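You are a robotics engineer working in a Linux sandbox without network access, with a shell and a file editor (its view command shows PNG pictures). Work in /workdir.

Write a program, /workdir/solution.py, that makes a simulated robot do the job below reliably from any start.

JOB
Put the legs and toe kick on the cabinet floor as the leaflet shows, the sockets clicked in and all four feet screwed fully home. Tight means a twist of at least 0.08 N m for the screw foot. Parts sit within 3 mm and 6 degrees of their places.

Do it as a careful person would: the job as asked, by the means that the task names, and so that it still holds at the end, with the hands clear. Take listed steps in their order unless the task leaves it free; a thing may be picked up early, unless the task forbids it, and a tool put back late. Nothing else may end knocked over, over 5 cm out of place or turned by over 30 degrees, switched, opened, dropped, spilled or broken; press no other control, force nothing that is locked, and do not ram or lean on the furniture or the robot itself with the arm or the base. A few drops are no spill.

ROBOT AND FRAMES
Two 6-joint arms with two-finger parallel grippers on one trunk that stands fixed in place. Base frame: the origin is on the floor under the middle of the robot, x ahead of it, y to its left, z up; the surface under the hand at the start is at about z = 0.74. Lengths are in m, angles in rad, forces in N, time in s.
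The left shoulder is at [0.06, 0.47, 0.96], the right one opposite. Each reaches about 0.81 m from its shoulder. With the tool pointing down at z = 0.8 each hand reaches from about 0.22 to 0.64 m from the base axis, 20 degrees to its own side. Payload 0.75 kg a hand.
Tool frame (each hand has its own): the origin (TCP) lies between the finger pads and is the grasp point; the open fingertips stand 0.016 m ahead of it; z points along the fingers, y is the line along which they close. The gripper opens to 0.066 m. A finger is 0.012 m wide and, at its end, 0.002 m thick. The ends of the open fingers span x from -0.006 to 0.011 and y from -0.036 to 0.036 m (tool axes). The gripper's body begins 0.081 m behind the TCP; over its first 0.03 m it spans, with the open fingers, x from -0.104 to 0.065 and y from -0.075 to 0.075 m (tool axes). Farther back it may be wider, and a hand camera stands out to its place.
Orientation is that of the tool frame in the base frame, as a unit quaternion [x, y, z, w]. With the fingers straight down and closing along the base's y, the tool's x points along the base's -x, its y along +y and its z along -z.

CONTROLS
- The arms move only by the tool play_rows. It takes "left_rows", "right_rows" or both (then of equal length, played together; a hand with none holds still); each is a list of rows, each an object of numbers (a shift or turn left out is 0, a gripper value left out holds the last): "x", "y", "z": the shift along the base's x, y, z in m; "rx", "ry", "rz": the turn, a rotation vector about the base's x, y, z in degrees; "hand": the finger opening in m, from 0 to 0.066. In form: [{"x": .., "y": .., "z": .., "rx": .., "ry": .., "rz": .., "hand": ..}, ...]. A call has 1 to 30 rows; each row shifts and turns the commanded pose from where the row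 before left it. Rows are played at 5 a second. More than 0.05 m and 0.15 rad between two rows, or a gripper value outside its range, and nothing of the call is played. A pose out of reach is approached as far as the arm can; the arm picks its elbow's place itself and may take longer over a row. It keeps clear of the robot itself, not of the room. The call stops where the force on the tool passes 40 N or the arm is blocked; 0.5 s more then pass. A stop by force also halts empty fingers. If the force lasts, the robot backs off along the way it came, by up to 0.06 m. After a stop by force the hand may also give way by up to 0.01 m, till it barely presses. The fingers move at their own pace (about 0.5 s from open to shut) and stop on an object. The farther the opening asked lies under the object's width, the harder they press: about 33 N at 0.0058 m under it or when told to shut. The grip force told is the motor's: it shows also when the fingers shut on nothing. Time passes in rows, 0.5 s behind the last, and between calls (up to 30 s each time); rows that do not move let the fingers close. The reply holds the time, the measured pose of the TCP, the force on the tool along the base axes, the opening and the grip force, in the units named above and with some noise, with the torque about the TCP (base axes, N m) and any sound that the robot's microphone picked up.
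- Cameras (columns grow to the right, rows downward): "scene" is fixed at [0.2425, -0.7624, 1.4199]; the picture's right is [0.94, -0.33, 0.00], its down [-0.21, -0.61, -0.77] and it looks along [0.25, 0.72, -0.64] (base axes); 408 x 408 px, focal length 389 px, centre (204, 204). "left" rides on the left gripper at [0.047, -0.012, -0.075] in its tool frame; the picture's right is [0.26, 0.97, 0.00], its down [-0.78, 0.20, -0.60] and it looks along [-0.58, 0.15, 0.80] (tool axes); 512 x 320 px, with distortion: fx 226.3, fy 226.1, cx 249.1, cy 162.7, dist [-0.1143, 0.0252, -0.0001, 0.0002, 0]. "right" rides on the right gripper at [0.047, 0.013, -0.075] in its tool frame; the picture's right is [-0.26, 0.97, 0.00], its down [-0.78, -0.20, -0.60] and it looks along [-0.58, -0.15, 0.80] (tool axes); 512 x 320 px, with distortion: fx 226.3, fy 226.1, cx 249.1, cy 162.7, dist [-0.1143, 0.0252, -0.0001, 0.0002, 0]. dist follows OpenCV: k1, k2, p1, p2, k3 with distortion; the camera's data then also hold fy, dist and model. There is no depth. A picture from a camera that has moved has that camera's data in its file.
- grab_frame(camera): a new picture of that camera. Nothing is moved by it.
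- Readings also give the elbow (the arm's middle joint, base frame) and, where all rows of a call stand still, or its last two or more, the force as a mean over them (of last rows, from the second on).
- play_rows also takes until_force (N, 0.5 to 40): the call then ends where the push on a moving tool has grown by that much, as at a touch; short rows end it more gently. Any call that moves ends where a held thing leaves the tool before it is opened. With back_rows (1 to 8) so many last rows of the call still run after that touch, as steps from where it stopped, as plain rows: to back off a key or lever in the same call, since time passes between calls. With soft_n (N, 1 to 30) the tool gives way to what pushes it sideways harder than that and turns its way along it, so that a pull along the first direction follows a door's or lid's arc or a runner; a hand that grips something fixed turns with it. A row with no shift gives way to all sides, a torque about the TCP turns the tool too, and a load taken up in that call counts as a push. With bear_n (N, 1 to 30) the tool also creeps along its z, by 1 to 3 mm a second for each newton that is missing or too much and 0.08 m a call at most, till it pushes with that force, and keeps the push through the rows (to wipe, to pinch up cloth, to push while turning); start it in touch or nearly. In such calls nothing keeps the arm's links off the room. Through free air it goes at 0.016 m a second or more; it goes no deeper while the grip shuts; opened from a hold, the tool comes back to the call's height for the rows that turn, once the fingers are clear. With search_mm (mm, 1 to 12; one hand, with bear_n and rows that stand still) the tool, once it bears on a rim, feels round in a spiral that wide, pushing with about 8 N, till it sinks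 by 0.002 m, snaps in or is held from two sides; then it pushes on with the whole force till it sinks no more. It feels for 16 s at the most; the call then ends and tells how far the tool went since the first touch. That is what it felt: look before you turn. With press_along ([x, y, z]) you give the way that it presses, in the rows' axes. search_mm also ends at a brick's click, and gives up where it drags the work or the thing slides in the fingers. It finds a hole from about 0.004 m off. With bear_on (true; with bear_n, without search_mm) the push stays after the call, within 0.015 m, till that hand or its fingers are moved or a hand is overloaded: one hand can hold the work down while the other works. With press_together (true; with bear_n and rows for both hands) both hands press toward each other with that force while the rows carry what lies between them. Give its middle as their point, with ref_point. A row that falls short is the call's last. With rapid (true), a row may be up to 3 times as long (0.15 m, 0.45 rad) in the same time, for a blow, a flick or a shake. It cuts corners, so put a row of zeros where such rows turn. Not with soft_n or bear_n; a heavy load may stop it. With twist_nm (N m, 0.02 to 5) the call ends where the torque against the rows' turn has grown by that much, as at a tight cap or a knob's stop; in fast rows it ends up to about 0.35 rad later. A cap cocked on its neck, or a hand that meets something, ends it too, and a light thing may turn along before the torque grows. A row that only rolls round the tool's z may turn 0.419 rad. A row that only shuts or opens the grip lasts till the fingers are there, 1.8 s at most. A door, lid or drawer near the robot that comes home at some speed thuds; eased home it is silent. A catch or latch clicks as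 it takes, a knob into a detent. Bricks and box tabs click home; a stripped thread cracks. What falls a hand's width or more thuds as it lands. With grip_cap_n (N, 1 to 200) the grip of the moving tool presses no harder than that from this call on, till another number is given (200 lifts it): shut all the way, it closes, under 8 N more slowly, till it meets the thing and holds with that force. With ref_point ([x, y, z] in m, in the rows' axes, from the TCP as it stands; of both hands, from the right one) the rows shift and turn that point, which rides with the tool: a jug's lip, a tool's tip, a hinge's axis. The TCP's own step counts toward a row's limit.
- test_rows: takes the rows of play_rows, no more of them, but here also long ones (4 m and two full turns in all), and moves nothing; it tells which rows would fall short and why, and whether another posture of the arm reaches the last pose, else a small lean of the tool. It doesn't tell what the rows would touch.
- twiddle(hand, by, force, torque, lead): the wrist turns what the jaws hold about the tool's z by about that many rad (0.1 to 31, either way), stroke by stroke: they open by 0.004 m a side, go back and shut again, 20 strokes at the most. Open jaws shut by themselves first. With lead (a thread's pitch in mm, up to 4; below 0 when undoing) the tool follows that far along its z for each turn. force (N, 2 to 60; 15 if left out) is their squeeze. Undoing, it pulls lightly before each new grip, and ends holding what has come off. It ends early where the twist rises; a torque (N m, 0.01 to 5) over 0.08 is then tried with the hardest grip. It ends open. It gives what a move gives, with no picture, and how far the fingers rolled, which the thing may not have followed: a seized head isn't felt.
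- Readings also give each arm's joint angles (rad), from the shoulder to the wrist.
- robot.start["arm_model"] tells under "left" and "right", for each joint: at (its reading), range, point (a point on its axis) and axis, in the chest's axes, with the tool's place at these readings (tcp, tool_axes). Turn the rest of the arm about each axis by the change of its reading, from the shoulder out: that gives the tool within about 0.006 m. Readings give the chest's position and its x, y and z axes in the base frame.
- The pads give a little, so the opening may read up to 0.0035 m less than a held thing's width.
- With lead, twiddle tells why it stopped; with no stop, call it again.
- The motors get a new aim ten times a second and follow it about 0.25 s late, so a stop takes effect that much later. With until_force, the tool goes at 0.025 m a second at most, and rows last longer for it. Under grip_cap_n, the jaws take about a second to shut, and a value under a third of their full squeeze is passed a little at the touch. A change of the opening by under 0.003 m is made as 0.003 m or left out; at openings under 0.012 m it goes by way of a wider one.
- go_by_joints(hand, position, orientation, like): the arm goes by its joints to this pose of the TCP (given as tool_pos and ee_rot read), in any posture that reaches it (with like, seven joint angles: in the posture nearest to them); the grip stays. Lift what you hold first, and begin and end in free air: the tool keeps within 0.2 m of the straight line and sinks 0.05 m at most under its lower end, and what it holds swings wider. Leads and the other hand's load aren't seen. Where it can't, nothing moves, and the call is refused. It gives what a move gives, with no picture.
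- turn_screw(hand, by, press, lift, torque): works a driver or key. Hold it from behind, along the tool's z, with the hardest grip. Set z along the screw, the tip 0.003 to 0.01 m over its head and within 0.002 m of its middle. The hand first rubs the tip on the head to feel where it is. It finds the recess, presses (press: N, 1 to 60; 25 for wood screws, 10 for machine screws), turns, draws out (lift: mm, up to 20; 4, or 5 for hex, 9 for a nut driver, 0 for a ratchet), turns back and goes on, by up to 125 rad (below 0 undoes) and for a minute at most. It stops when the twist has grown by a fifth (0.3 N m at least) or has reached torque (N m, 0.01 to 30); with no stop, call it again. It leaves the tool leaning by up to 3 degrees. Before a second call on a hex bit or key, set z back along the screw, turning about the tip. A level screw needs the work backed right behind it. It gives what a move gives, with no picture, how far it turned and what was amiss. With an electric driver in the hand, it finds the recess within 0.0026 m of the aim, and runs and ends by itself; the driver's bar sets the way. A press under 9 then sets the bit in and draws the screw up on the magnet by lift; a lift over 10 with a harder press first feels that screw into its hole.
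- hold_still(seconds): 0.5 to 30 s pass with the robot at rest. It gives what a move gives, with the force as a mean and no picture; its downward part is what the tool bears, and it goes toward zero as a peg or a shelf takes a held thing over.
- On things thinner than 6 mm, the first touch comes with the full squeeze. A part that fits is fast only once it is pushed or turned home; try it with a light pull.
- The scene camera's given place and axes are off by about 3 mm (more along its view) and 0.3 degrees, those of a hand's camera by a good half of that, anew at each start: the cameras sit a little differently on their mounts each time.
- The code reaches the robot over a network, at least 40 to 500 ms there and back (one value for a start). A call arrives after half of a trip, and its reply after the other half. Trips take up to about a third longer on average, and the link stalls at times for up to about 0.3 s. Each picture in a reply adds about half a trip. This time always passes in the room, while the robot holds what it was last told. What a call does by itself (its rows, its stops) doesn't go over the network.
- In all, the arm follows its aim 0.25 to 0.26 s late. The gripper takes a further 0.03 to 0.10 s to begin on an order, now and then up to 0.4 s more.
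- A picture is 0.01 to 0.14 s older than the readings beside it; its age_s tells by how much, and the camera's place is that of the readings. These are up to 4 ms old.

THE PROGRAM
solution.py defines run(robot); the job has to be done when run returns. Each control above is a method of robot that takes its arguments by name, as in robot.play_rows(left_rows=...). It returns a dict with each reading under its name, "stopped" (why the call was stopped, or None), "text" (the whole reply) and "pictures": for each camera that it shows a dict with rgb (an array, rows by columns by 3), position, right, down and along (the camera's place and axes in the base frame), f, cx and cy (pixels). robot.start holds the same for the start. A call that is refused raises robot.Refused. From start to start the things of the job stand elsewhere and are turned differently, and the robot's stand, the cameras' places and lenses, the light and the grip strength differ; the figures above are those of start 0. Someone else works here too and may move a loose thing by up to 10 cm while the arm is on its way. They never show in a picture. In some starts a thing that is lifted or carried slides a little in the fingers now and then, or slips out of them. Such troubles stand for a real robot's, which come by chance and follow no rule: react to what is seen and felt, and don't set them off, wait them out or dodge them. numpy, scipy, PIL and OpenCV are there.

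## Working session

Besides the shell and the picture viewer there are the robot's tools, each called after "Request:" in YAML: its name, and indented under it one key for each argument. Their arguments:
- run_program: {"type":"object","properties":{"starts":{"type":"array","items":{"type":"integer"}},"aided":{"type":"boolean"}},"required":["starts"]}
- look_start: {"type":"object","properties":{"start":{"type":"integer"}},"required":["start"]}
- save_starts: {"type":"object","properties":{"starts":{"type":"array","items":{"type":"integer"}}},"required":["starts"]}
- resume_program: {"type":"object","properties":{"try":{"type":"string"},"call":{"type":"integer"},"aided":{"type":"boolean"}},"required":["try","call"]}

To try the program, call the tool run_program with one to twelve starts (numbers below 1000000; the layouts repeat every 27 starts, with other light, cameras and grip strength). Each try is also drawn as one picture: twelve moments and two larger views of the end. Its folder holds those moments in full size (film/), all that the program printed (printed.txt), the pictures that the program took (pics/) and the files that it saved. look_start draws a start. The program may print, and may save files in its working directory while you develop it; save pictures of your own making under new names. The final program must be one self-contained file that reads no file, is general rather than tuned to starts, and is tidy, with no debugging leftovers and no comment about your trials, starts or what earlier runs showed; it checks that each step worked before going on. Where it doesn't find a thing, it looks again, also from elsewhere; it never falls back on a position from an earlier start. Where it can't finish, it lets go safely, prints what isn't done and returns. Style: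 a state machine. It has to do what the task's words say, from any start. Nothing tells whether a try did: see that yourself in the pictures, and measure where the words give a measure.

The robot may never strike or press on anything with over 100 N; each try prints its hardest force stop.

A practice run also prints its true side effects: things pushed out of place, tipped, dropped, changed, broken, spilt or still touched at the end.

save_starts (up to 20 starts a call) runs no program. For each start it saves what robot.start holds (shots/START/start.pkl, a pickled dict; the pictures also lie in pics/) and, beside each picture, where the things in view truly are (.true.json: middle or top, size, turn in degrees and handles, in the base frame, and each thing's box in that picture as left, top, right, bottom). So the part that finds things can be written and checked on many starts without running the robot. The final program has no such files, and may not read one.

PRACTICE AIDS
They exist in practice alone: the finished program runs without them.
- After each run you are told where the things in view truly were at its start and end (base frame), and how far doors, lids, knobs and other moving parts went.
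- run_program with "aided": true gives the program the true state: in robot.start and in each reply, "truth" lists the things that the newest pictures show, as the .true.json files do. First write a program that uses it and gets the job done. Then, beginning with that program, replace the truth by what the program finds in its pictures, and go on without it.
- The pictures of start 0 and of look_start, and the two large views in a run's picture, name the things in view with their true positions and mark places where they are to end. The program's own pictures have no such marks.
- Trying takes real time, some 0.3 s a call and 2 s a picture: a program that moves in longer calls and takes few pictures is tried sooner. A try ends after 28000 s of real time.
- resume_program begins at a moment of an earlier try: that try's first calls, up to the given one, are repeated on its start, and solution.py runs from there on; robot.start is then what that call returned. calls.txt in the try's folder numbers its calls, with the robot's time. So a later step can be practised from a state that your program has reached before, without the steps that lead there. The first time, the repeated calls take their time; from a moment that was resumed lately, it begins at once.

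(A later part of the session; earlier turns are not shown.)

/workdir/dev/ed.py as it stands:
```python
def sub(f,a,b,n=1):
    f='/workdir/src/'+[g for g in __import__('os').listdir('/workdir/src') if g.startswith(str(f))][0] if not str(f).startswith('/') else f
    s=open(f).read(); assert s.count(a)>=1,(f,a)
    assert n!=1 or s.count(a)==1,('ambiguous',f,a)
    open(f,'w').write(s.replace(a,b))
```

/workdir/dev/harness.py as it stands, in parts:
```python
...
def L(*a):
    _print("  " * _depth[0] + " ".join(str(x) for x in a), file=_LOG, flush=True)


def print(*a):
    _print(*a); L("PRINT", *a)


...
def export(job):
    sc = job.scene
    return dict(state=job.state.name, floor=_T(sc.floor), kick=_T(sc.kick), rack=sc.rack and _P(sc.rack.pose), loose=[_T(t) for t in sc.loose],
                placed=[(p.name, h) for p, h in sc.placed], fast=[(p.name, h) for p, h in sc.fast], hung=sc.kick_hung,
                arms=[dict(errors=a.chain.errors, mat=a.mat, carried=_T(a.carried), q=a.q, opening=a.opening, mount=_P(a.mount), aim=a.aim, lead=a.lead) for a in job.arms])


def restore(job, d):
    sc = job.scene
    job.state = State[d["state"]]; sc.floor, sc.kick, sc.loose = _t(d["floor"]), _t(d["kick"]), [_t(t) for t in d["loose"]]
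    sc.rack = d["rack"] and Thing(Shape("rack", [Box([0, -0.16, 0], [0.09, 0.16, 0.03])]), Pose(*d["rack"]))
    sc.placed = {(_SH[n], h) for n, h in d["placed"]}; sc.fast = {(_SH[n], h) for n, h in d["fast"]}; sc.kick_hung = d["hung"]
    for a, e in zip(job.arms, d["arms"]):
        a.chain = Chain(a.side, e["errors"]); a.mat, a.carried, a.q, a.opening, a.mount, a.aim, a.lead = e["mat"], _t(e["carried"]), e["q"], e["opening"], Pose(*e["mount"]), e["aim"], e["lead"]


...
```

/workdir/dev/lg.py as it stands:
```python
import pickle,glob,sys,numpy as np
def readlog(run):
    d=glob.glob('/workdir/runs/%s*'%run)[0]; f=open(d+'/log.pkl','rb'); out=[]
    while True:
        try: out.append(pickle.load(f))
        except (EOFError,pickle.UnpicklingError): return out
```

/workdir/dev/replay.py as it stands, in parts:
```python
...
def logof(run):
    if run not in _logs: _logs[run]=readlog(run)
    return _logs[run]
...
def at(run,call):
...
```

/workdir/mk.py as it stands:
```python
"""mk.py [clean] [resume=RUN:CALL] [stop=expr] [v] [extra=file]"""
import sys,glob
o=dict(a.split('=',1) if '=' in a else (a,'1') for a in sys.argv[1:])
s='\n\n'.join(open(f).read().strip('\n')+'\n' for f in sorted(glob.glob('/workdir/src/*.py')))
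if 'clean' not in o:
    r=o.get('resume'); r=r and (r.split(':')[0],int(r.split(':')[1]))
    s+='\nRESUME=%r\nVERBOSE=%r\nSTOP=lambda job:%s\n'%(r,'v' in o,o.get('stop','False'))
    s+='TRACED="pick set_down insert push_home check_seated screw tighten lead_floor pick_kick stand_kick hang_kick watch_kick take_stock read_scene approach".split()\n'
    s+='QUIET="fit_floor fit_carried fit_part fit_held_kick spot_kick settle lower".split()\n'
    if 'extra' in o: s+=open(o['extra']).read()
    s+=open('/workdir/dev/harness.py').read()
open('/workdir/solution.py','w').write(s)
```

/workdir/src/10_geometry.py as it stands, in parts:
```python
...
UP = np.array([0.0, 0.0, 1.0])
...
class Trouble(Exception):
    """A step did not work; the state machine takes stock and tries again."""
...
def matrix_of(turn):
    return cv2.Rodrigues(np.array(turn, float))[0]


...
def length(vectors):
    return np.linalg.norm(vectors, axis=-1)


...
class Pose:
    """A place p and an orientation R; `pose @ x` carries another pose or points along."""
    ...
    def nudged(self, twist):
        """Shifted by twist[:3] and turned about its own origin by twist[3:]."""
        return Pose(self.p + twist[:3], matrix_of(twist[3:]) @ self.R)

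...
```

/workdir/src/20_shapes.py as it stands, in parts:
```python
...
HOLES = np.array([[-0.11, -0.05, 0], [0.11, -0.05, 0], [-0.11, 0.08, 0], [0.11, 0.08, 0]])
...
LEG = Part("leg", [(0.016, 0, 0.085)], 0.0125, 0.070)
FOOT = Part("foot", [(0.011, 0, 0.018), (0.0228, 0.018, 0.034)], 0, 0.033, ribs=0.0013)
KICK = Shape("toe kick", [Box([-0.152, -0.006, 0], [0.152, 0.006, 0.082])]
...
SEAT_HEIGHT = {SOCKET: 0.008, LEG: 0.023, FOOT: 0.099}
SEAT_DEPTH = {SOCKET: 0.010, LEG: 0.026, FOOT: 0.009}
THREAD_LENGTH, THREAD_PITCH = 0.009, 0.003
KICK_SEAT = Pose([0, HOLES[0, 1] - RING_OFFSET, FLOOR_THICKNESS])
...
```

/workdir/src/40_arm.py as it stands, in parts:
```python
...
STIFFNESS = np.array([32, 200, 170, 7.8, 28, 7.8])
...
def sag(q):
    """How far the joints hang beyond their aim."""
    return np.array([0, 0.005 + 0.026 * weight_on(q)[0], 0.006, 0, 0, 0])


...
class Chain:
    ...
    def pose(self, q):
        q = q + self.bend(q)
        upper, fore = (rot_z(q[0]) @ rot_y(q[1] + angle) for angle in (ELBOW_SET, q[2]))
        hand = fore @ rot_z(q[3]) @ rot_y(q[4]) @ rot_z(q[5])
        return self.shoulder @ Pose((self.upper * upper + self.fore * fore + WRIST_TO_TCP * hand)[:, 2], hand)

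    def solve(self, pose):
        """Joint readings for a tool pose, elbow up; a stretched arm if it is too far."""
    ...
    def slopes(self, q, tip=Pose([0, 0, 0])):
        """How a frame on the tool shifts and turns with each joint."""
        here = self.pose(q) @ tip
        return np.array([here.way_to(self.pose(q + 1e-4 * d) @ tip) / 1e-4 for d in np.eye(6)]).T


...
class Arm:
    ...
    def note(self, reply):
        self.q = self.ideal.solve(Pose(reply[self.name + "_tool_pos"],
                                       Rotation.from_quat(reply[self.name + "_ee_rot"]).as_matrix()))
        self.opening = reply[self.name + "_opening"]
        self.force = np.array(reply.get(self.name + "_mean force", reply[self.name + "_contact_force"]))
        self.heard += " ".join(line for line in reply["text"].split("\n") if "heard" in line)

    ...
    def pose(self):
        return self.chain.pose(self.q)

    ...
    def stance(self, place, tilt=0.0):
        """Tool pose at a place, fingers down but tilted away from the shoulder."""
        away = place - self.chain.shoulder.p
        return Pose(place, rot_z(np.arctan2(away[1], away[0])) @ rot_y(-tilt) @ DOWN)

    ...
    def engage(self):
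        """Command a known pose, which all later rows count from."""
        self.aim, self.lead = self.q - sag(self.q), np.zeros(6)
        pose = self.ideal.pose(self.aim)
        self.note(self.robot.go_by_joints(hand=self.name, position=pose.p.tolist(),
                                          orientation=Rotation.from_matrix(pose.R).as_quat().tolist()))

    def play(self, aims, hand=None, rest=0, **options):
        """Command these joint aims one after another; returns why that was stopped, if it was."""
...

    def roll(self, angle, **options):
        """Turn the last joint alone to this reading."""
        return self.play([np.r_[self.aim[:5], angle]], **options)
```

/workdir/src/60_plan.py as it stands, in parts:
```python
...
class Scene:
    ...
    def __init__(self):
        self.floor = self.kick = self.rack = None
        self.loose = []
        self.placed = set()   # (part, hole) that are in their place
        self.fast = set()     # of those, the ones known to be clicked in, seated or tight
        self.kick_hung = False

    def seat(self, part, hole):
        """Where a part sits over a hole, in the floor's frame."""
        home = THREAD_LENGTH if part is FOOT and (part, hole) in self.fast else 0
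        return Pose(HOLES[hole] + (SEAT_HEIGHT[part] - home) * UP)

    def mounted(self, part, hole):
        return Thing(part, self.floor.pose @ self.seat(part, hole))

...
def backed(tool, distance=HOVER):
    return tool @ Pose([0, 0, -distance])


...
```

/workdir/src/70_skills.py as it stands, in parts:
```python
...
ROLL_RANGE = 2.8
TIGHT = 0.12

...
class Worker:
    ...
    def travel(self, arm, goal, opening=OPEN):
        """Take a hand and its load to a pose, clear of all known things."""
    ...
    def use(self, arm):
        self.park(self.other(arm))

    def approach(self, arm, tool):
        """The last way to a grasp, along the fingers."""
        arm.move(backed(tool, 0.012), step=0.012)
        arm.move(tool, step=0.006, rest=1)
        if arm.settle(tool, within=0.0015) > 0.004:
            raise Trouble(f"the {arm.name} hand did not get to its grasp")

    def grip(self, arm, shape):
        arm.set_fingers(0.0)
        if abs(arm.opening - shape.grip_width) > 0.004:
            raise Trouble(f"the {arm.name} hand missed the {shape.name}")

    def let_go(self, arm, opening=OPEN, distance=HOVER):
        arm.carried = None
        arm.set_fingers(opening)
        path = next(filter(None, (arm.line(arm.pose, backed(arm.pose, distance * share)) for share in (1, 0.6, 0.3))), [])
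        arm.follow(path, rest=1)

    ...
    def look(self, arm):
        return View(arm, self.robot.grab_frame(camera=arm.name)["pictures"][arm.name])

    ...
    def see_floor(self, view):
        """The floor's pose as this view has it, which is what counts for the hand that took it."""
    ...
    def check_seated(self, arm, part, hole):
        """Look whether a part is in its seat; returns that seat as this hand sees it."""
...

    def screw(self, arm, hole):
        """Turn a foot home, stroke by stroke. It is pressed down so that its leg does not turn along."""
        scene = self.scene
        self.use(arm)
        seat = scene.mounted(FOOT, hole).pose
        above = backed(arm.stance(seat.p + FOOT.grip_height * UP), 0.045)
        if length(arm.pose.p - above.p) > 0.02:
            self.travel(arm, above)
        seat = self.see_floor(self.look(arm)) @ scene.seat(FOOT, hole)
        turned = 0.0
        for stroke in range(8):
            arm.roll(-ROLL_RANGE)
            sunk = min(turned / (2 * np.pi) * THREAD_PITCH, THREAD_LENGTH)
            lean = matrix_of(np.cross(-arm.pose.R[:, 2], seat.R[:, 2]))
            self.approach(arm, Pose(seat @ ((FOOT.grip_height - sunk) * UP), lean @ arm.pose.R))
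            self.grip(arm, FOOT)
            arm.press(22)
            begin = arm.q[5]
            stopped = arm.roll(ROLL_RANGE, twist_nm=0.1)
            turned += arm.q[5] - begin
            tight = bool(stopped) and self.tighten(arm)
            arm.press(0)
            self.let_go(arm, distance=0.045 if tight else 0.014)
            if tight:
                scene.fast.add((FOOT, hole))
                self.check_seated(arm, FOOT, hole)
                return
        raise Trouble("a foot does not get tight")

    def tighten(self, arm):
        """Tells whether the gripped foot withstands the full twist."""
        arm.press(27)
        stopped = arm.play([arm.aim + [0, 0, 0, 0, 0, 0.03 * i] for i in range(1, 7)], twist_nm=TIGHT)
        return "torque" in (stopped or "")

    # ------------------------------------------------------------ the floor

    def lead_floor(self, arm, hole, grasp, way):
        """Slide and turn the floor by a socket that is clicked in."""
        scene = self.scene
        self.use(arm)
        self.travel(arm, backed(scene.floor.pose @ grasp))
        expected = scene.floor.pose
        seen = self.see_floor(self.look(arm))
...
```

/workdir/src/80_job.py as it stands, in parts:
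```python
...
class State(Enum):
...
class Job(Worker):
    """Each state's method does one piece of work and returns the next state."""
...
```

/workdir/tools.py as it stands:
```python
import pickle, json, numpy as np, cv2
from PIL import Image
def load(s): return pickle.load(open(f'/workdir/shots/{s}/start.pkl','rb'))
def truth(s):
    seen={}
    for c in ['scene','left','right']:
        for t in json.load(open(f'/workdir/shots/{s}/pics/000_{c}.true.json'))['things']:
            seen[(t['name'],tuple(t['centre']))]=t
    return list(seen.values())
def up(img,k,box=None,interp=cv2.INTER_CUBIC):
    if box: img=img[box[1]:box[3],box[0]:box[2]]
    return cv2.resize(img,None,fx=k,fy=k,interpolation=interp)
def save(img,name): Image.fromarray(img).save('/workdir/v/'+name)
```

View /workdir/v/a.png

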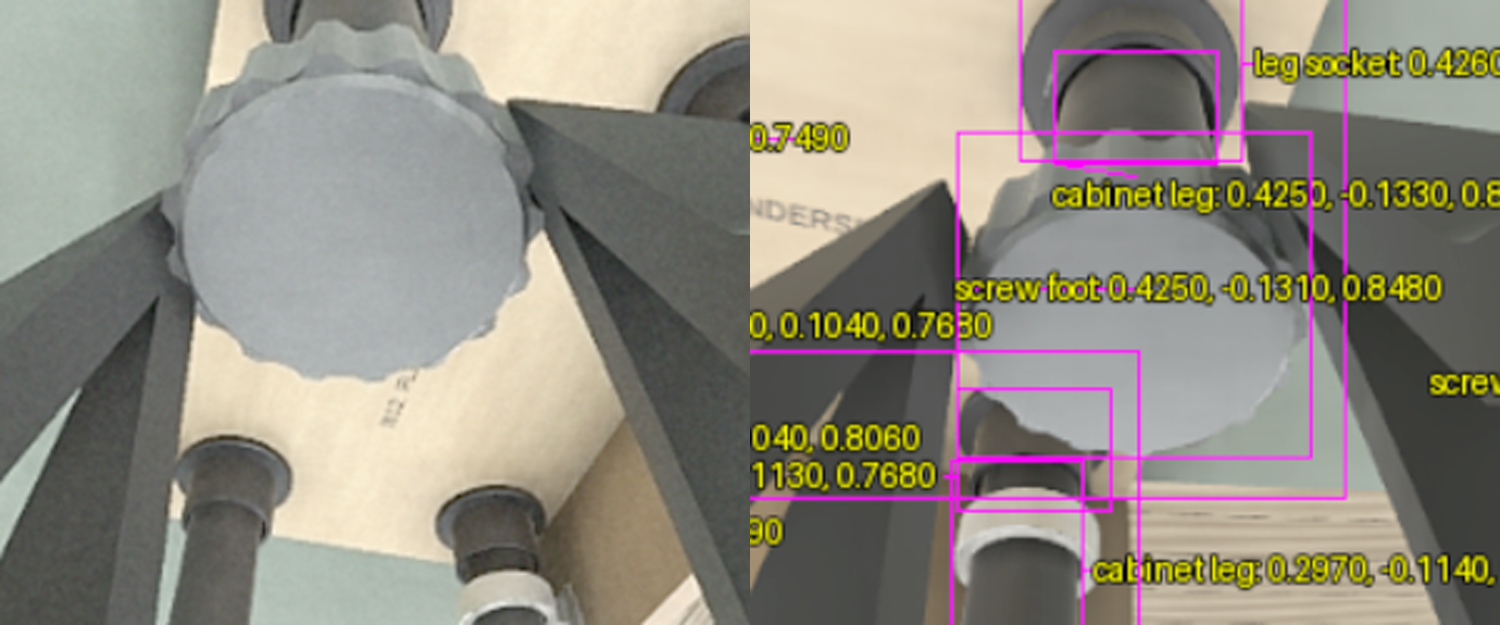

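```bash
cd /workdir && cat > /tmp/t.py <<'EOF'
exec(open('/workdir/dev/replay.py').read())
job,v=at('029',416); a=job.arms[1]
C=a.ideal.pose(a.aim)
for name,n,k,r in logof('029')[1:]:
    if 'right_rows' not in k: continue
    for w in k['right_rows']: C=C.nudged(np.r_[[w[x] for x in 'xyz'],np.radians([w['r'+x] for x in 'xyz'])])
    a.note(r)
    if r['stopped']: C=a.ideal.pose(a.q)
    aim=a.ideal.solve(C)
    tau=-a.ideal.slopes(a.q).T@np.r_[r['right_contact_force'],r['right_moment']]
    d=aim+sag(aim)-a.q
    print(n,'cmd',np.round(d*1e3),'read',np.round(tau/STIFFNESS*1e3),'diff',np.round((tau/STIFFNESS-d)*1e3),'STOP' if r['stopped'] else '')
EOF
python /tmp/t.py
```

```text
417 cmd [-1.  9. 10. -2. -6.  4.] read [   4.   -6.  -27.   -6. -110.   -4.] diff [   5.  -16.  -37.   -3. -104.   -8.] 
419 cmd [ 0.  8. 23. -5. -6. 10.] read [ 7. 15. 14.  5. 12. -2.] diff [  6.   7. -10.  10.  18. -13.] 
420 cmd [ 5. 11. 23. -2. -7.  7.] read [ 4. 16. 15. 32. 17.  9.] diff [-1.  5. -8. 33. 24.  1.] 
421 cmd [ 4. 11. 22. -2. -6.  6.] read [ 25.   6. -10.  33. -51.   3.] diff [ 21.  -5. -32.  35. -45.  -3.] 
422 cmd [  4. -37.  21.  -4. -10.   6.] read [  6. -21. -15.  -2.   3.  -2.] diff [  2.  16. -36.   1.  13.  -8.] 
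423 cmd [ 7.  5. 15. -3. -7. -1.] read [  10.   -9.  -35.   14. -136.   -5.] diff [   3.  -14.  -50.   16. -129.   -4.] 
424 cmd [  4.   3.  20.  -2. -10.   2.] read [  14.   -5.  -25.   -5. -119.   -5.] diff [  10.   -8.  -44.   -4. -109.   -7.] 
426 cmd [ -3.  -1.  36.   6. -17.  -2.] read [-20.  13.  15. -23.  23.  -6.] diff [-17.  14. -22. -29.  40.  -5.] 
427 cmd [-3.  2. 27.  5. -9. -5.] read [-25.   3.  -8. -28. -47.  -6.] diff [-21.   1. -35. -33. -37.  -1.] 
428 cmd [ -3.   0.  22.   4. -13.  -4.] read [ -9.  -2. -12.   1. -66.   3.] diff [ -7.  -2. -34.  -3. -53.   7.] 
429 cmd [ -2.   4.  28.   3. -14.  -2.] read [-23.  10.  14. -19.  27.  -1.] diff [-21.   6. -14. -22.  41.   1.] 
430 cmd [ -1.   3.  32.   2. -22.  -0.] read [-16.   7.  -2. -17. -41.  -3.] diff [-15.   3. -34. -19. -19.  -2.] 
431 cmd [ -1.   4.  34.   1. -22.  -2.] read [-12.  12.  12.   1.  12.   2.] diff [-11.   9. -22.   0.  34.   4.] 
432 cmd [ -1.  -1.  39.   1. -23.  -2.] read [  1.   6.  -4.  12. -46.  -3.] diff [  2.   8. -42.  11. -24.  -1.] 
433 cmd [ -1.  24.  30.  -3. -13.  -1.] read [  -0.   24.   -5.  -25. -103.   -8.] diff [  1.  -0. -35. -21. -90.  -7.] 
434 cmd [ -0.  -1.  16.  -0. -15.   0.] read [   5.  -13.  -33.  -12. -128.    2.] diff [   5.  -12.  -49.  -12. -113.    1.] 
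435 cmd [ -0.  -4.  20.   2. -16.  -0.] read [   7.  -13.  -31.   -9. -121.    2.] diff [   7.  -10.  -50.  -11. -105.    2.] 
436 cmd [  1. -36.  19.   2. -10.   2.] read [ 17. -13.  -0.  21.  52.   3.] diff [ 16.  23. -19.  19.  61.   1.] 
439 cmd [  1. -35.  23.   6. -10. -13.] read [ 18.  -3.  19.  18. 113.  -4.] diff [ 18.  32.  -4.  12. 122.   8.] 
440 cmd [ 3. 10. 20.  3. -0. -1.] read [-5. 12. 13. -9. 20.  7.] diff [ -8.   3.  -6. -12.  21.   7.] 
441 cmd [-3.  7. 21.  3. -5.  2.] read [-10.   8.   5. -11.  -2.   9.] diff [ -7.   1. -16. -14.   3.   7.] 
442 cmd [-3.  6. 21.  5. -6. -2.] read [-12.  19.  20.   8.  42.  -2.] diff [-10.  13.  -1.   3.  48.  -1.] 
443 cmd [-2. 79. 40.  6. -1. -1.] read [-8. 92. 66. 25. 31.  2.] diff [-6. 13. 26. 19. 32.  2.] 
444 cmd [ 0. 71. 45.  2. -2.  9.] read [ 15.  81.  50.  -3. -10.   6.] diff [15. 10.  5. -6. -8. -3.] 
445 cmd [ -1. -11.  28.  -0. -17.  -2.] read [   1.  -18.  -44.  -36. -170.   -8.] diff [   2.   -7.  -72.  -35. -153.   -5.] 
446 cmd [ -1. -11.  27.  -0.  -6.  -2.] read [-10.  11.  25. -15.  88.  -6.] diff [ -9.  21.  -2. -14.  94.  -5.] 
447 cmd [ -1. -26.   5.   1.   4.  -0.] read [  2. -19. -16. -20. -11.  -1.] diff [  3.   7. -22. -20. -15.  -1.] 
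448 cmd [ -1. -24.  19.   3.  -6. -14.] read [  8. -12. -10.  -9.  -3.  -4.] diff [  9.  11. -29. -12.   4.  10.] 
449 cmd [ -0. -33.  24.   7.  -7.  -5.] read [  3.   5.  36.  30. 163.  -3.] diff [  3.  37.  12.  23. 170.   2.] 
450 cmd [-0.  6. 16.  4.  1.  6.] read [-13.   6.   2. -11. -15.   1.] diff [-13.   0. -13. -14. -16.  -4.] 
451 cmd [-0.  4. 19.  3. -5.  6.] read [  11.   -7.  -33.  -10. -137.    2.] diff [  11.  -11.  -52.  -13. -133.   -4.] 
452 cmd [-1. 77. 46.  1. -4. -1.] read [  1.  81.  47. -22. -27.  -7.] diff [  2.   5.   1. -23. -23.  -6.] 
453 cmd [ 0. 27.  6.  0.  0.  0.] read [ -6.  14.  27. -29.  83.  -5.] diff [ -6. -13.  21. -29.  83.  -5.] STOP
454 cmd [-0. 27.  6.  0.  0. -0.] read [-22. -15. -27. -42. -77.   1.] diff [-22. -42. -33. -42. -77.   1.] STOP
455 cmd [-2. 27.  6.  6. -2.  1.] read [ -2.   1.   4. -23.  21.   6.] diff [ -0. -26.  -3. -29.  23.   5.] 
456 cmd [-2.  1.  1.  3. -3. -1.] read [ -0. -20. -15. -32.   2.   2.] diff [  2. -21. -16. -35.   5.   3.] 
457 cmd [-2.  1.  4.  4. -4. -1.] read [-19. -14.  -1. -26.  40.  -2.] diff [-17. -15.  -5. -31.  45.  -1.] 
458 cmd [-2. -2.  7.  4. -5.  1.] read [ -2. -19. -11.  -1.   9.   2.] diff [ -1. -17. -18.  -5.  14.   1.] 
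459 cmd [  1.  -3.  69.   9. -76. -10.] read [  10.   -6.  -23.  -12. -105.   -3.] diff [  9.  -3. -92. -21. -28.   7.] 
460 cmd [ -4.   6.  77.  16. -80.  -4.] read [ 7. 11.  9. 30.  7.  6.] diff [ 10.   5. -67.  14.  87.  10.] 
461 cmd [ -8. -27.  64.  14. -75.  -7.] read [-15.   6.  38.  -0. 167.   2.] diff [ -7.  33. -26. -14. 242.  10.] 
462 cmd [ -7. -25.  49.  10. -69. -10.] read [-15. -20. -15. -40. -18.  -9.] diff [ -8.   5. -65. -50.  51.   1.] 
463 cmd [ -7. -25.  60.  10. -80.  -9.] read [-21. -11.  -6. -30.  -2.  -2.] diff [-14.  14. -66. -40.  78.   7.] 
464 cmd [ -4.  56.  76.   5. -52.  -3.] read [ -7.  52.  30. -48.  -8.   5.] diff [ -3.  -4. -46. -54.  45.   7.] 
465 cmd [ -8.  57.  62.  18. -42.   6.] read [-15.  37.  10. -28. -64.   7.] diff [ -8. -20. -52. -46. -22.   1.] 
466 cmd [ -6. -10.  48.  11. -59.  -7.] read [  7. -15. -21. -26. -52.  -3.] diff [ 12.  -5. -69. -37.   7.   4.] 
467 cmd [ -6.  -8.  50.  19. -57.  -8.] read [ 17. -14. -24.  -5. -76.  -1.] diff [ 23.  -6. -74. -24. -19.   7.] 
468 cmd [ -6. -20.  46.  18. -51.  -8.] read [  5. -13.  -9. -13.   1.  -5.] diff [ 11.   7. -55. -31.  52.   3.] 
469 cmd [ -2.  -7.  78.  12. -83. -11.] read [  28.   -7.  -26.   15. -117.   -3.] diff [  29.   -1. -104.    4.  -34.    8.] 
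470 cmd [ -8. -24.  70.  19. -80.  -8.] read [-21.   5.  31.  -8. 136.   1.] diff [-12.  29. -39. -27. 215.   9.] 
471 cmd [ -6. -28.  62.  15. -73.   0.] read [-27.  -1.  22. -23. 110.   4.] diff [-21.  27. -40. -38. 184.   4.] 
472 cmd [ -5. -30.  60.   8. -73.   1.] read [-13. -14.  -5. -26.  21.   4.] diff [ -8.  16. -66. -34.  94.   3.] 
473 cmd [ -2. -29.  73.  14. -74.  -7.] read [  1.   4.  29.   3. 130.   7.] diff [  3.  33. -44. -11. 204.  13.] 
474 cmd [ -2. -28.  73.  13. -77.  -4.] read [12.  0. -1. 15.  7.  4.] diff [ 14.  29. -74.   1.  84.   8.] 
475 cmd [ -2.  58.  79.   4. -62.  -3.] read [ -2.  47.  13. -56. -76.   5.] diff [  0. -11. -65. -60. -14.   8.] 
476 cmd [-11.  66.  53.  28. -38.  10.] read [ 11.  43.  12.  35. -73.  29.] diff [ 21. -23. -41.   7. -35.  20.] 
477 cmd [-10.  -8.  49.  17. -61.  -7.] read [ -1. -14. -23. -52. -77.  -9.] diff [  8.  -6. -72. -69. -16.  -2.] 
478 cmd [-10.  -8.  52.  24. -60.  -9.] read [ -6. -11. -15. -25. -44.  -4.] diff [  5.  -3. -66. -49.  15.   6.] 
479 cmd [-10. -20.  52.  23. -54.  -7.] read [-11. -12.  -7. -29.  14.  -3.] diff [ -2.   8. -59. -51.  68.   4.] 
480 cmd [ -2.  -1.  73.  11. -77.  -9.] read [  8.   2. -10.   0. -62.  -1.] diff [ 10.   3. -83. -10.  16.   8.] 
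481 cmd [ -7. -11.  79.  17. -82. -12.] read [-10.  11.  25.   1.  82.  -5.] diff [ -3.  22. -55. -16. 165.   7.] 
482 cmd [ -7.  14.  62.  18. -68.  -8.] read [-3. 15. 14. 13. 17.  4.] diff [  4.   0. -48.  -5.  85.  12.] 
483 cmd [ -7. -30.  66.  13. -74.  -2.] read [-17. -18. -17. -32. -23.   5.] diff [-11.  12. -83. -45.  50.   7.] 
484 cmd [ -5. -26.  61.  15. -70.  -9.] read [ 3.  4.  5. 24. 17.  6.] diff [  7.  30. -56.   9.  87.  15.] 
485 cmd [ -1.  61.  72.   3. -55.  -2.] read [  4.  51.  26. -59. -23.   8.] diff [  6. -11. -46. -62.  32.  10.] 
486 cmd [-0. 27.  6. -0.  0.  0.] read [ 7.  3. 11. 26. 40. -2.] diff [  7. -25.   5.  26.  40.  -2.] STOP
487 cmd [-0. 27.  6. -0.  0.  0.] read [-4.  6. 14. -4. 50. -4.] diff [ -4. -21.   8.  -4.  50.  -4.] STOP
488 cmd [-0. 27.  6.  4. -2.  5.] read [   5.   -8.  -26.  -15. -101.    6.] diff [  5. -35. -32. -19. -98.   1.] 
489 cmd [-3. -0.  1.  6. -3. -4.] read [  1. -18. -23. -34. -48.   7.] diff [  4. -18. -24. -40. -44.  12.] 
490 cmd [-3. -0.  6.  7. -6. -4.] read [ -4. -10.   8.   3.  72.  -1.] diff [ -1. -10.   2.  -4.  78.   3.] 
491 cmd [-2.  2.  4.  6. -4. -4.] read [-14. -17. -13. -19.  -1.  -4.] diff [-12. -19. -18. -26.   3.  -0.] 
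492 cmd [-1.  2.  6.  5. -4. -5.] read [-21.  -7.  12. -20.  87.  -5.] diff [-20.  -9.   6. -26.  91.   0.] 
493 cmd [ 6.  3. 11.  5. -9.  6.] read [  8.   3.  36.  35. 172.   2.] diff [  2.   0.  25.  30. 181.  -4.] 
494 cmd [ 3. 45.  6.  1. -5. -1.] read [  9.  11.   6.   1. -16.  -7.] diff [  6. -34.  -1.  -1. -11.  -6.] 
495 cmd [-4. 44.  3.  1. -0. -8.] read [  3.   6.  -2.  -8. -38.  -2.] diff [  6. -38.  -5.  -9. -38.   6.] 
496 cmd [-2. 44.  4.  6. -1. -4.] read [ -22.   -2.  -23.  -31. -102.    2.] diff [ -21.  -46.  -27.  -37. -101.    5.] 
```

```bash
cd /workdir && ls exp runs; grep -l "bear_n" exp/* runs/*/solution.py 2>/dev/null; grep -n "bear_n" runs/*/calls.txt | cut -c1-220 | head -20
```

```text
exp:
a1.py
a2.py
a3.py
a4.py
a5.py
a6.py
a7.py
a8.py
a9.py
b1.py
b2.py
b3.py
base0.py
c1.py
c2.py
c3.py
c4.py
cal.pkl
cam.py
e1.py
e10.py
e11.py
e12.py
e13.py
e14.py
e2.py
e3.py
e4.py
e5.py
e6.py
e7.py
e8.py
e9.py
ff.py
kin.py
m1.py
masks.pkl
s1.py
surveys.pkl
th.pkl
views.py

runs:
003_start2
004_start0
005_start0
005_start7
005_start9
006_start0
007_start0
008_start0
009_start0
010_start0
011_start0
012_start0
013_start0
014_start0
015_start0
016_start0
017_start0
018_start7
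019_start0
020_start0
020_start1
020_start2
020_start3
020_start4
020_start5
020_start6
020_start7
020_start8
021_start1
022_start1
023_start1
024_start1
025_start1
026_start1
027_start1
027_start2
028_start1
029_start1
```

```bash
cd /workdir && cat > exp/f1.py <<'EOF'

def _truth(self,tag):
    t=self.robot.grab_frame(camera="scene").get("truth",[])
    L(tag,[(x['name'][-5:],(np.array(x['centre'])*1e3).round().astype(int).tolist(),x['yaw'],x.get('tilt')) for x in t if x['name']=='cabinet floor' or (abs(x['centre'][0]-.43)<.03 and abs(x['centre'][1]+.13)<.03)])
def _raw(self,arm,rows,**k):
    r=self.robot.play_rows(**{arm.name+"_rows":rows},**k); arm.note(r); L('   q',np.round(arm.q*1e3),[l for l in r['text'].split('\n') if ':' not in l.split(' ')[0] and not l.startswith(('left','right','chest','stops'))]); return r
def on_feet(self):
    arm,hole,scene=self.arms[1],3,self.scene
    for stroke in range(5):
        _truth(self,'T%d'%stroke)
        arm.engage()
        arm.roll(-ROLL_RANGE)
        seat = self.see_floor(self.look(arm)) @ scene.seat(FOOT, hole)
        sunk=min(stroke*.0027,.009)
        lean = matrix_of(np.cross(-arm.pose.R[:, 2], seat.R[:, 2]))
        self.approach(arm, Pose(seat @ ((FOOT.grip_height+.001 - sunk) * UP), lean @ arm.pose.R))
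        self.grip(arm, FOOT)
        _truth(self,' gripped')
        z=np.degrees(arm.ideal.pose(arm.aim).R[:,2]*0.3)
        row=dict(rx=z[0],ry=z[1],rz=z[2])
        opt=dict(bear_n=18) if stroke in(0,2,3,4) else dict(bear_n=18,soft_n=3)
        r=_raw(self,arm,[{"x":0.0}]*8+[row]*18,twist_nm=0.1,**opt)
        _truth(self,' turned')
        r=_raw(self,arm,[{"x":0.0}]*5)
        r=_raw(self,arm,[{"hand":0.066}]*4)
        r=_raw(self,arm,[{"z":0.015}]*3+[{"x":0.0}]*2)
        r=_raw(self,arm,[{"x":0.0}]*15)
    _truth(self,'end')
    return State.DONE
Job.on_feet=on_feet
EOF
python mk.py v resume=029_start1:437 extra=exp/f1.py "stop=job.troubles>0"
```

```text
(no output)
```

Request:
resume_program:
  try: "029_start1"
  call: 437
  aided: true

```text
start 1: the program ran to its end; ended at 1024 s after 73 calls; force stops 0; side effects: none; picture: runs/030_start1/film.png
truly, at the start (base frame, m): cabinet floor middle [0.411, 0.032, 0.749], turned -94.0 degrees; cabinet leg middle [0.43, 0.315, 0.782], turned -47.0 degrees; cabinet leg middle [0.7, 0.186, 0.782], turned 9.0 degrees; cabinet leg middle [0.364, -0.226, 0.782], turned -89.0 degrees; cabinet leg middle [0.612, -0.189, 0.782], turned 178.0 degrees; toe kick middle [0.621, 0.02, 0.781], turned -90.0 degrees; leg socket middle [0.353, 0.32, 0.76], turned -18.0 degrees; leg socket middle [0.402, 0.449, 0.76], turned -118.0 degrees; leg socket middle [0.549, 0.245, 0.76], turned -70.0 degrees; leg socket middle [0.678, 0.31, 0.76], turned 173.0 degrees; screw foot middle [0.38, -0.36, 0.757], turned -117.0 degrees; screw foot middle [0.463, -0.224, 0.757], turned 177.0 degrees; screw foot middle [0.298, -0.313, 0.757], turned -62.0 degrees; screw foot middle [0.539, -0.234, 0.757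], turned 169.0 degrees
truly, at the end (base frame, m): cabinet floor middle [0.37, -0.005, 0.749], turned -96.0 degrees; cabinet leg middle [0.462, 0.096, 0.806], turned -142.0 degrees; cabinet leg middle [0.332, 0.109, 0.806], turned -36.0 degrees; cabinet leg middle [0.438, -0.123, 0.806], turned -65.0 degrees; cabinet leg middle [0.309, -0.11, 0.806], turned -172.0 degrees; toe kick middle [0.31, 0.0, 0.799], turned -96.0 degrees; leg socket middle [0.332, 0.11, 0.768], turned -52.0 degrees; leg socket middle [0.438, -0.123, 0.768], turned -137.0 degrees; leg socket middle [0.461, 0.096, 0.768], turned -167.0 degrees; leg socket middle [0.309, -0.109, 0.768], turned 106.0 degrees; screw foot middle [0.38, -0.36, 0.757], turned -117.0 degrees; screw foot middle [0.438, -0.123, 0.847], turned -114.0 degrees; screw foot middle [0.298, -0.313, 0.757], turned -62.0 degrees; screw foot middle [0.539, -0.234, 0.757], turned 169.0 degrees; leaflet middle [0.813, -0.107, 0.873], turned -93.0 degrees
troubles 0 calls 510
```

```bash
cd /workdir && grep -v "approach\|settle\|^      #\|^    #" runs/030_start1/log.txt | cut -c1-330
```

```text
STEP FEET call 437 t0 cpu0
T0 [('floor', [370, -5, 749], -96.0, 0), ('t leg', [437, -123, 806], -6.0, 0), ('ocket', [437, -124, 768], -137.0, 0), (' foot', [437, -123, 856], -54.0, 0)]
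#439 t907 r 0  p [ 443.8 -132.6  923. ] F [14.5 13.8  3.6] M [-19.  21.  -2.] o66.0 
#440 t909 r 5  p [ 443.3 -132.9  923.1] F [5.2 5.5 0.4] M [ 0.  1. -3.] o66.0 
=fit_floor#441 <[375.7  -4.7 739.5] y-95.7 l0.0> share 0.99 n 69
  #442 t910 r 3  p [ 443.9 -134.6  890.7] F [3.5 2.6 5.6] M [-12.  27.   1.] o66.0 
  #443 t912 r 5  p [ 441.7 -135.   875.3] F [3.7 3.1 4.3] M [-14.  30.  -3.] o66.0 
#444 t913 r 4  p [ 441.5 -134.9  875.1] F [6.2 5.3 8.2] M [-30.  12.  -2.] o46.2 
 gripped [('floor', [370, -5, 749], -96.0, 0), ('t leg', [437, -124, 806], -6.0, 1), ('ocket', [437, -124, 768], -137.0, 0), (' foot', [438, -125, 856], -54.0, 1)]
#446 t919 r 26 {'twist_nm': 0.1, 'bear_n': 18} p [ 442.3 -133.4  869.9] F [ 4.6  4.9 24.8] M [-19.  25.  -2.] o46.2 
   q [ 734.  669. 1204.  -33. 1318. 2607.] []
 turned [('floor', [370, -5, 749], -96.0, 0), ('t leg', [438, -123, 806], -7.0, 0), ('ocket', [437, -123, 768], -137.0, 0), (' foot', [438, -123, 854], -6.0, 0)]
#448 t921 r 5  p [ 442.5 -133.3  869.8] F [ 3.2  3.2 24.1] M [-18.  18.   5.] o46.2 
   q [ 735.  668. 1205.  -35. 1316. 2613.] []
#449 t923 r 4  p [ 439.8 -136.   851.1] F [1.6 1.7 6.5] M [-4.  4.  7.] o66.0 
   q [ 733.  700. 1215.  -32. 1305. 2618.] []
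#450 t924 r 5  p [ 436.2 -139.3  871.7] F [-0.7 -0.9 -8.2] M [ 19. -30.   3.] o66.0 
   q [ 734.  694. 1157.  -34. 1417. 2620.] []
#451 t928 r 15  p [ 436.6 -138.7  873.6] F [ 1.1  0.4 -7.5] M [ 12. -22.   3.] o66.0 
   q [ 735.  691. 1154.  -34. 1418. 2620.] []
T1 [('floor', [370, -5, 749], -96.0, 0), ('t leg', [438, -123, 806], -7.0, 0), ('ocket', [437, -123, 768], -137.0, 0), (' foot', [438, -123, 854], -6.0, 0)]
#453 t929 r 0  p [ 436.8 -138.5  874.3] F [-3.  -3.4 -3.5] M [ 22. -11.   3.] o66.0 
#454 t933 r 19  p [ 437.  -138.1  874.4] F [10.   9.   0.5] M [-22.  21.   0.] o66.0 
=fit_floor#455 <[375.7  -4.5 740. ] y-95.7 l0.0> share 1.00 n 28
  #456 t935 r 2  p [ 440.7 -134.   882.7] F [ 3.   3.8 -4.8] M [-28.  16.   0.] o66.0 
  #457 t936 r 4  p [ 443.8 -134.2  876.9] F [0.  1.6 4.5] M [-29.  21.   4.] o66.0 
#459 t939 r 4  p [ 440.9 -134.8  872. ] F [-9.1 -7.8  1. ] M [ 18. -36.   2.] o46.6 
 gripped [('floor', [370, -5, 749], -96.0, 0), ('t leg', [438, -124, 806], -7.0, 1), ('ocket', [437, -123, 768], -137.0, 0), (' foot', [438, -124, 854], -5.0, 1)]
#461 t946 r 26 {'twist_nm': 0.1, 'bear_n': 18, 'soft_n': 3} p [ 442.9 -133.9  867.2] F [-6.2 -6.2 22.2] M [-22.  27.   5.] o46.6 
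   q [ 731.  671. 1210.  -29. 1308. 2607.] []
 turned [('floor', [370, -5, 749], -96.0, 0), ('t leg', [438, -123, 806], -8.0, 1), ('ocket', [437, -123, 768], -137.0, 0), (' foot', [439, -123, 851], 43.0, 1)]
#463 t948 r 5  p [ 443.1 -133.6  867.2] F [-5.9 -5.8 21.7] M [-18.  32.   2.] o46.6 
   q [ 731.  670. 1210.  -29. 1306. 2609.] []
#464 t949 r 4  p [ 440.2 -136.   847.8] F [1.5 0.8 7.5] M [-20.  24.  -2.] o66.0 
   q [ 731.  702. 1223.  -26. 1290. 2610.] []
#465 t951 r 5  p [ 435.1 -140.4  870.3] F [-0.6 -1.4 -8.2] M [ 21. -27.   1.] o66.0 
   q [ 732.  684. 1179.  -27. 1398. 2610.] []
#466 t954 r 15  p [ 435.7 -139.5  872. ] F [ 0.7  0.2 -7.2] M [ 17. -22.   0.] o66.0 
   q [ 733.  683. 1174.  -29. 1400. 2612.] []
T2 [('floor', [370, -5, 749], -96.0, 0), ('t leg', [438, -123, 806], -8.0, 0), ('ocket', [438, -123, 768], -137.0, 0), (' foot', [438, -123, 851], 43.0, 0)]
#468 t956 r 0  p [ 436.1 -139.4  872.5] F [-2.4 -2.7 -2.9] M [22. -7.  3.] o66.0 
#469 t960 r 19  p [ 436.3 -139.1  873.6] F [6.6 5.3 0.8] M [-18.  26.  -1.] o66.0 
=fit_floor#470 <[375.8  -4.4 740. ] y-95.7 l0.0> share 1.00 n 28
  #471 t961 r 2  p [ 440.9 -134.7  878.8] F [ 0.3  0.5 -5. ] M [-27.  14.  -1.] o66.0 
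  #472 t963 r 4  p [ 443.5 -132.   875.1] F [4.1 3.2 6.3] M [-24.  23.   4.] o66.0 
#474 t965 r 4  p [ 441.2 -134.1  869.6] F [-0.1  0.   4.9] M [ -7. -14.   2.] o46.2 
 gripped [('floor', [370, -5, 749], -96.0, 0), ('t leg', [437, -123, 806], -1.0, 1), ('ocket', [438, -123, 768], -137.0, 0), (' foot', [438, -124, 851], 50.0, 1)]
#476 t971 r 26 {'twist_nm': 0.1, 'bear_n': 18} p [ 442.3 -133.3  865. ] F [-0.5  0.6 21. ] M [-25.  20.   1.] o46.2 
   q [ 732.  674. 1211.  -27. 1305. 2594.] []
 turned [('floor', [370, -5, 749], -96.0, 0), ('t leg', [438, -123, 806], -3.0, 0), ('ocket', [438, -123, 768], -137.0, 0), (' foot', [438, -123, 848], 101.0, 0)]
#478 t973 r 5  p [ 442.3 -133.3  865. ] F [-0.9 -1.2 20.7] M [-19.  17.   7.] o46.2 
   q [ 732.  676. 1208.  -26. 1308. 2601.] []
#479 t975 r 4  p [ 439.9 -135.7  848.1] F [1.9 1.4 7.6] M [-18.  24.   6.] o66.0 
   q [ 731.  704. 1217.  -26. 1297. 2607.] []
#480 t976 r 5  p [ 436.1 -139.4  868.6] F [-1.  -0.6 -8.4] M [ 19. -28.   1.] o66.0 
   q [ 732.  696. 1163.  -26. 1407. 2607.] []
#481 t980 r 15  p [ 436.6 -138.7  871.3] F [ 1.8  1.9 -7.3] M [ 17. -25.   0.] o66.0 
   q [ 732.  692. 1162.  -27. 1408. 2608.] []
T3 [('floor', [370, -5, 749], -96.0, 0), ('t leg', [438, -123, 806], -3.0, 0), ('ocket', [438, -123, 768], -137.0, 0), (' foot', [438, -123, 848], 101.0, 0)]
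#483 t981 r 0  p [ 437.3 -138.2  871.4] F [13.4 12.   1.1] M [-20.  25.  -2.] o66.0 
#484 t986 r 19  p [ 437.5 -138.3  872.6] F [-3.9 -2.7 -2.4] M [ 32. -18.  -8.] o66.0 
=fit_floor#485 <[375.9  -4.3 740. ] y-95.6 l0.0> share 0.96 n 27
  #486 t987 r 1  p [ 442.6 -134.4  877.4] F [ 3.6  3.2 -6.2] M [-22.  22.  -1.] o66.0 
  #487 t988 r 4  p [ 441.9 -133.1  869.2] F [3.5 4.4 5. ] M [-29.  22.   7.] o66.0 
#488 t990 r 4  p [ 441.8 -133.2  868.8] F [13.4 12.1 10.9] M [-24.  32.  -3.] o46.6 
 gripped [('floor', [370, -5, 749], -96.0, 0), ('t leg', [438, -123, 806], 3.0, 0), ('ocket', [438, -123, 768], -137.0, 0), (' foot', [438, -123, 849], 108.0, 0)]
#490 t995 r 26 {'twist_nm': 0.1, 'bear_n': 18} p [ 445.  -133.7  866.1] F [5.4 5.3 3.2] M [ -7. -11.  -3.] o46.6 stopped in row 19 (right hand): the torque grew by the amount asked; the commanded pose is now the measured one
   q [ 728.  668. 1217.  -28. 1290.  311.] ['stopped in row 19 (right hand): the torque grew by the amount asked; the commanded pose is now the measured one']
 turned [('floor', [370, -5, 749], -96.0, 0), ('t leg', [439, -123, 806], -23.0, 2), ('ocket', [438, -123, 768], -137.0, 0), (' foot', [441, -124, 848], -71.0, 2)]
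#492 t997 r 5  p [ 444.9 -133.8  866.1] F [5.7 6.  2.1] M [-25.  15.  -4.] o46.6 
   q [ 728.  667. 1220.  -26. 1287.  304.] []
#493 t998 r 4  p [ 444.6 -134.5  866.1] F [-0.7 -0.6 -0.5] M [ 20. -28.   1.] o66.0 
   q [ 728.  669. 1216.  -30. 1296.  306.] []
#494 t1000 r 5  p [ 443.5 -135.5  895.7] F [-1.  -0.3 -8.1] M [ 13. -33.  -1.] o66.0 
   q [ 729.  655. 1141.  -31. 1414.  305.] []
#495 t1004 r 15  p [ 444.1 -135.1  897.5] F [ 0.7  1.  -7.5] M [ 11. -24.   0.] o66.0 
   q [ 729.  652. 1139.  -31. 1414.  303.] []
T4 [('floor', [370, -5, 749], -96.0, 0), ('t leg', [438, -123, 806], -22.0, 0), ('ocket', [438, -123, 768], -137.0, 0), (' foot', [438, -123, 847], -70.0, 0)]
#497 t1005 r 0  p [ 444.5 -135.1  898. ] F [-0.2 -2.3 -2.6] M [ 29. -16.   3.] o66.0 
#498 t1008 r 11  p [ 444.7 -134.9  897.4] F [4.3 3.3 0.1] M [-2. -5. -3.] o66.0 
=fit_floor#499 <[376.3  -4.4 739.9] y-95.7 l0.0> share 1.00 n 68
  #500 t1009 r 2  p [ 443.2 -132.9  882.3] F [4.  2.8 5.5] M [-29.  18.   7.] o66.0 
  #501 t1010 r 5  p [ 441.8 -134.   866.7] F [3.  2.2 5.3] M [-22.  23.   1.] o66.0 
#502 t1012 r 4  p [ 441.6 -134.1  866.3] F [-6.3 -5.6  3.9] M [ -3. -17.  -4.] o46.6 
 gripped [('floor', [370, -5, 749], -96.0, 0), ('t leg', [438, -123, 806], -22.0, 1), ('ocket', [438, -123, 768], -137.0, 0), (' foot', [438, -124, 847], -70.0, 1)]
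#504 t1016 r 26 {'twist_nm': 0.1, 'bear_n': 18} p [ 443.4 -134.4  865.5] F [6.5 6.  2.5] M [-17.   0.  -2.] o46.6 stopped in row 12 (right hand): the torque grew by the amount asked; the commanded pose is now the measured one
   q [  731.   681.  1197.   -31.  1321. -2046.] ['stopped in row 12 (right hand): the torque grew by the amount asked; the commanded pose is now the measured one']
 turned [('floor', [370, -5, 749], -96.0, 0), ('t leg', [439, -124, 806], -65.0, 2), ('ocket', [438, -123, 768], -137.0, 0), (' foot', [440, -125, 848], -113.0, 2)]
#506 t1017 r 5  p [ 443.4 -134.4  865.5] F [5.7 5.9 2.3] M [-27.  16.  -1.] o46.6 
   q [  730.   682.  1196.   -29.  1323. -2051.] []
#507 t1019 r 4  p [ 443.2 -134.4  865.4] F [4.5 5.1 1.4] M [-21.  12.  -1.] o65.6 
   q [  730.   681.  1197.   -29.  1322. -2051.] []
#508 t1021 r 5  p [ 442.3 -135.8  896.9] F [-1.5 -0.9 -7.7] M [ 28. -19.  -1.] o65.6 
   q [  729.   665.  1119.   -28.  1445. -2055.] []
#509 t1024 r 15  p [ 442.9 -135.2  898.7] F [-0.6 -0.8 -7. ] M [ 26. -14.   0.] o65.6 
   q [  730.   665.  1114.   -28.  1448. -2055.] []
end [('floor', [370, -5, 749], -96.0, 0), ('t leg', [438, -123, 806], -65.0, 0), ('ocket', [438, -123, 768], -137.0, 0), (' foot', [438, -123, 847], -114.0, 0)]
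END call 510 t1024 cpu0
```

```bash
cd /workdir && python - <<'EOF'
exec(open('/workdir/dev/ed.py').read())
sub(20,'(0.0228, 0.018, 0.034)','(0.0224, 0.018, 0.034)')
sub(20,'THREAD_LENGTH, THREAD_PITCH = 0.009, 0.003','THREAD_LENGTH, THREAD_TURN = 0.009, 6 * np.pi')
sub(40,'''    def roll(self, angle, **options):
        """Turn the last joint alone to this reading."""
        return self.play([np.r_[self.aim[:5], angle]], **options)
''','''    def roll(self, angle):
        """Turn the last joint alone to this reading."""
        return self.play([np.r_[self.aim[:5], angle]])

    def bear(self, force, rolls=(), **options):
        """Take up a steady push along the fingers, and keep it while the last joint goes through these readings."""
        return self.play([self.aim] * 8 + [np.r_[self.aim[:5], roll] for roll in rolls], bear_n=force, **options)
''')
sub(60,'''        self.kick_hung = False
''','''        self.turned = [0.0] * 4   # how far each foot has been screwed
        self.kick_hung = False
''')
sub(60,'''        home = THREAD_LENGTH if part is FOOT and (part, hole) in self.fast else 0
        return Pose(HOLES[hole] + (SEAT_HEIGHT[part] - home) * UP)''','''        sunk = THREAD_LENGTH * min(self.turned[hole] / THREAD_TURN, 1) if part is FOOT else 0
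        return Pose(HOLES[hole] + (SEAT_HEIGHT[part] - sunk) * UP)''')
s=open('/workdir/src/70_skills.py').read()
a=s.index('    def screw(self'); b=s.index('    # ------------------------------------------------------------ the floor')
s=s[:a]+'''    def screw(self, arm, hole):
        """Turn a foot home, stroke by stroke. It is pressed down so that its leg does not turn along."""
        scene = self.scene
        self.use(arm)
        above = backed(arm.stance(scene.mounted(FOOT, hole).pose @ (SCREWING_HEIGHT * UP)))
        if length(arm.pose.p - above.p) > 0.02:
            self.travel(arm, above)
        for _ in range(8):
            arm.roll(-ROLL_RANGE)
            seat = self.check_seated(arm, FOOT, hole)
            lean = matrix_of(np.cross(-arm.pose.R[:, 2], seat.R[:, 2]))
            self.approach(arm, Pose(seat @ (SCREWING_HEIGHT * UP), lean @ arm.pose.R))
            self.grip(arm, FOOT)
            tight = self.stroke(arm, hole)
            self.let_go(arm)
            arm.engage()
            if tight:
                self.check_seated(arm, FOOT, hole)
                scene.fast.add((FOOT, hole))
                return
        raise Trouble("a foot does not get tight")

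    def stroke(self, arm, hole):
        """Turn the gripped foot as far as the wrist goes; tells whether it has become tight."""
        turned, begin = self.scene.turned, arm.q[5]
        stopped = arm.bear(18 if turned[hole] < THREAD_TURN else 26, [ROLL_RANGE - 0.5], twist_nm=TIGHT)
        turned[hole] += arm.q[5] - begin
        tight = "torque" in (stopped or "") and turned[hole] > THREAD_TURN - 0.5
        if tight:
            stopped = arm.bear(25, np.linspace(arm.q[5], min(arm.q[5] + 0.6, ROLL_RANGE), 12), twist_nm=1.3 * TIGHT)
        if not stopped:
            arm.bear(1)
        return tight

'''+s[b:]
s=s.replace('TIGHT = 0.12','SCREWING_HEIGHT = FOOT.height + 0.002\nTIGHT = 0.1')
open('/workdir/src/70_skills.py','w').write(s)
sub('/workdir/dev/harness.py','hung=sc.kick_hung,','hung=sc.kick_hung, turned=list(sc.turned),')
sub('/workdir/dev/harness.py','sc.kick_hung = d["hung"]','sc.kick_hung = d["hung"]; sc.turned = d.get("turned", [0.0] * 4)')
sub('/workdir/mk.py','screw tighten','screw stroke')
EOF
python mk.py v resume=029_start1:437 "stop=job.troubles>0"
```

```text
(no output)
```

Request:
resume_program:
  try: "029_start1"
  call: 437
  aided: true

```text
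start 1: the program ran to its end; ended at 1031 s after 67 calls; force stops 0; side effects: none; picture: runs/031_start1/film.png
truly, at the start (base frame, m): cabinet floor middle [0.411, 0.032, 0.749], turned -94.0 degrees; cabinet leg middle [0.43, 0.315, 0.782], turned -47.0 degrees; cabinet leg middle [0.7, 0.186, 0.782], turned 9.0 degrees; cabinet leg middle [0.364, -0.226, 0.782], turned -89.0 degrees; cabinet leg middle [0.612, -0.189, 0.782], turned 178.0 degrees; toe kick middle [0.621, 0.02, 0.781], turned -90.0 degrees; leg socket middle [0.353, 0.32, 0.76], turned -18.0 degrees; leg socket middle [0.402, 0.449, 0.76], turned -118.0 degrees; leg socket middle [0.549, 0.245, 0.76], turned -70.0 degrees; leg socket middle [0.678, 0.31, 0.76], turned 173.0 degrees; screw foot middle [0.38, -0.36, 0.757], turned -117.0 degrees; screw foot middle [0.463, -0.224, 0.757], turned 177.0 degrees; screw foot middle [0.298, -0.313, 0.757], turned -62.0 degrees; screw foot middle [0.539, -0.234, 0.757], turned 169.0 degrees
truly, at the end (base frame, m): cabinet floor middle [0.378, 0.005, 0.749], turned -94.0 degrees; cabinet leg middle [0.467, 0.108, 0.806], turned -140.0 degrees; cabinet leg middle [0.337, 0.118, 0.806], turned -34.0 degrees; cabinet leg middle [0.45, -0.111, 0.806], turned -20.0 degrees; cabinet leg middle [0.32, -0.102, 0.806], turned -170.0 degrees; toe kick middle [0.318, 0.008, 0.799], turned -94.0 degrees; leg socket middle [0.337, 0.118, 0.768], turned -51.0 degrees; leg socket middle [0.45, -0.111, 0.768], turned -135.0 degrees; leg socket middle [0.466, 0.108, 0.768], turned -165.0 degrees; leg socket middle [0.32, -0.101, 0.768], turned 108.0 degrees; screw foot middle [0.38, -0.36, 0.757], turned -117.0 degrees; screw foot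 middle [0.45, -0.111, 0.847], turned -68.0 degrees; screw foot middle [0.32, -0.102, 0.856], turned -35.0 degrees; screw foot middle [0.539, -0.234, 0.757], turned 169.0 degrees
FEET: the cabinet floor is not where it was
troubles 1 calls 504
```

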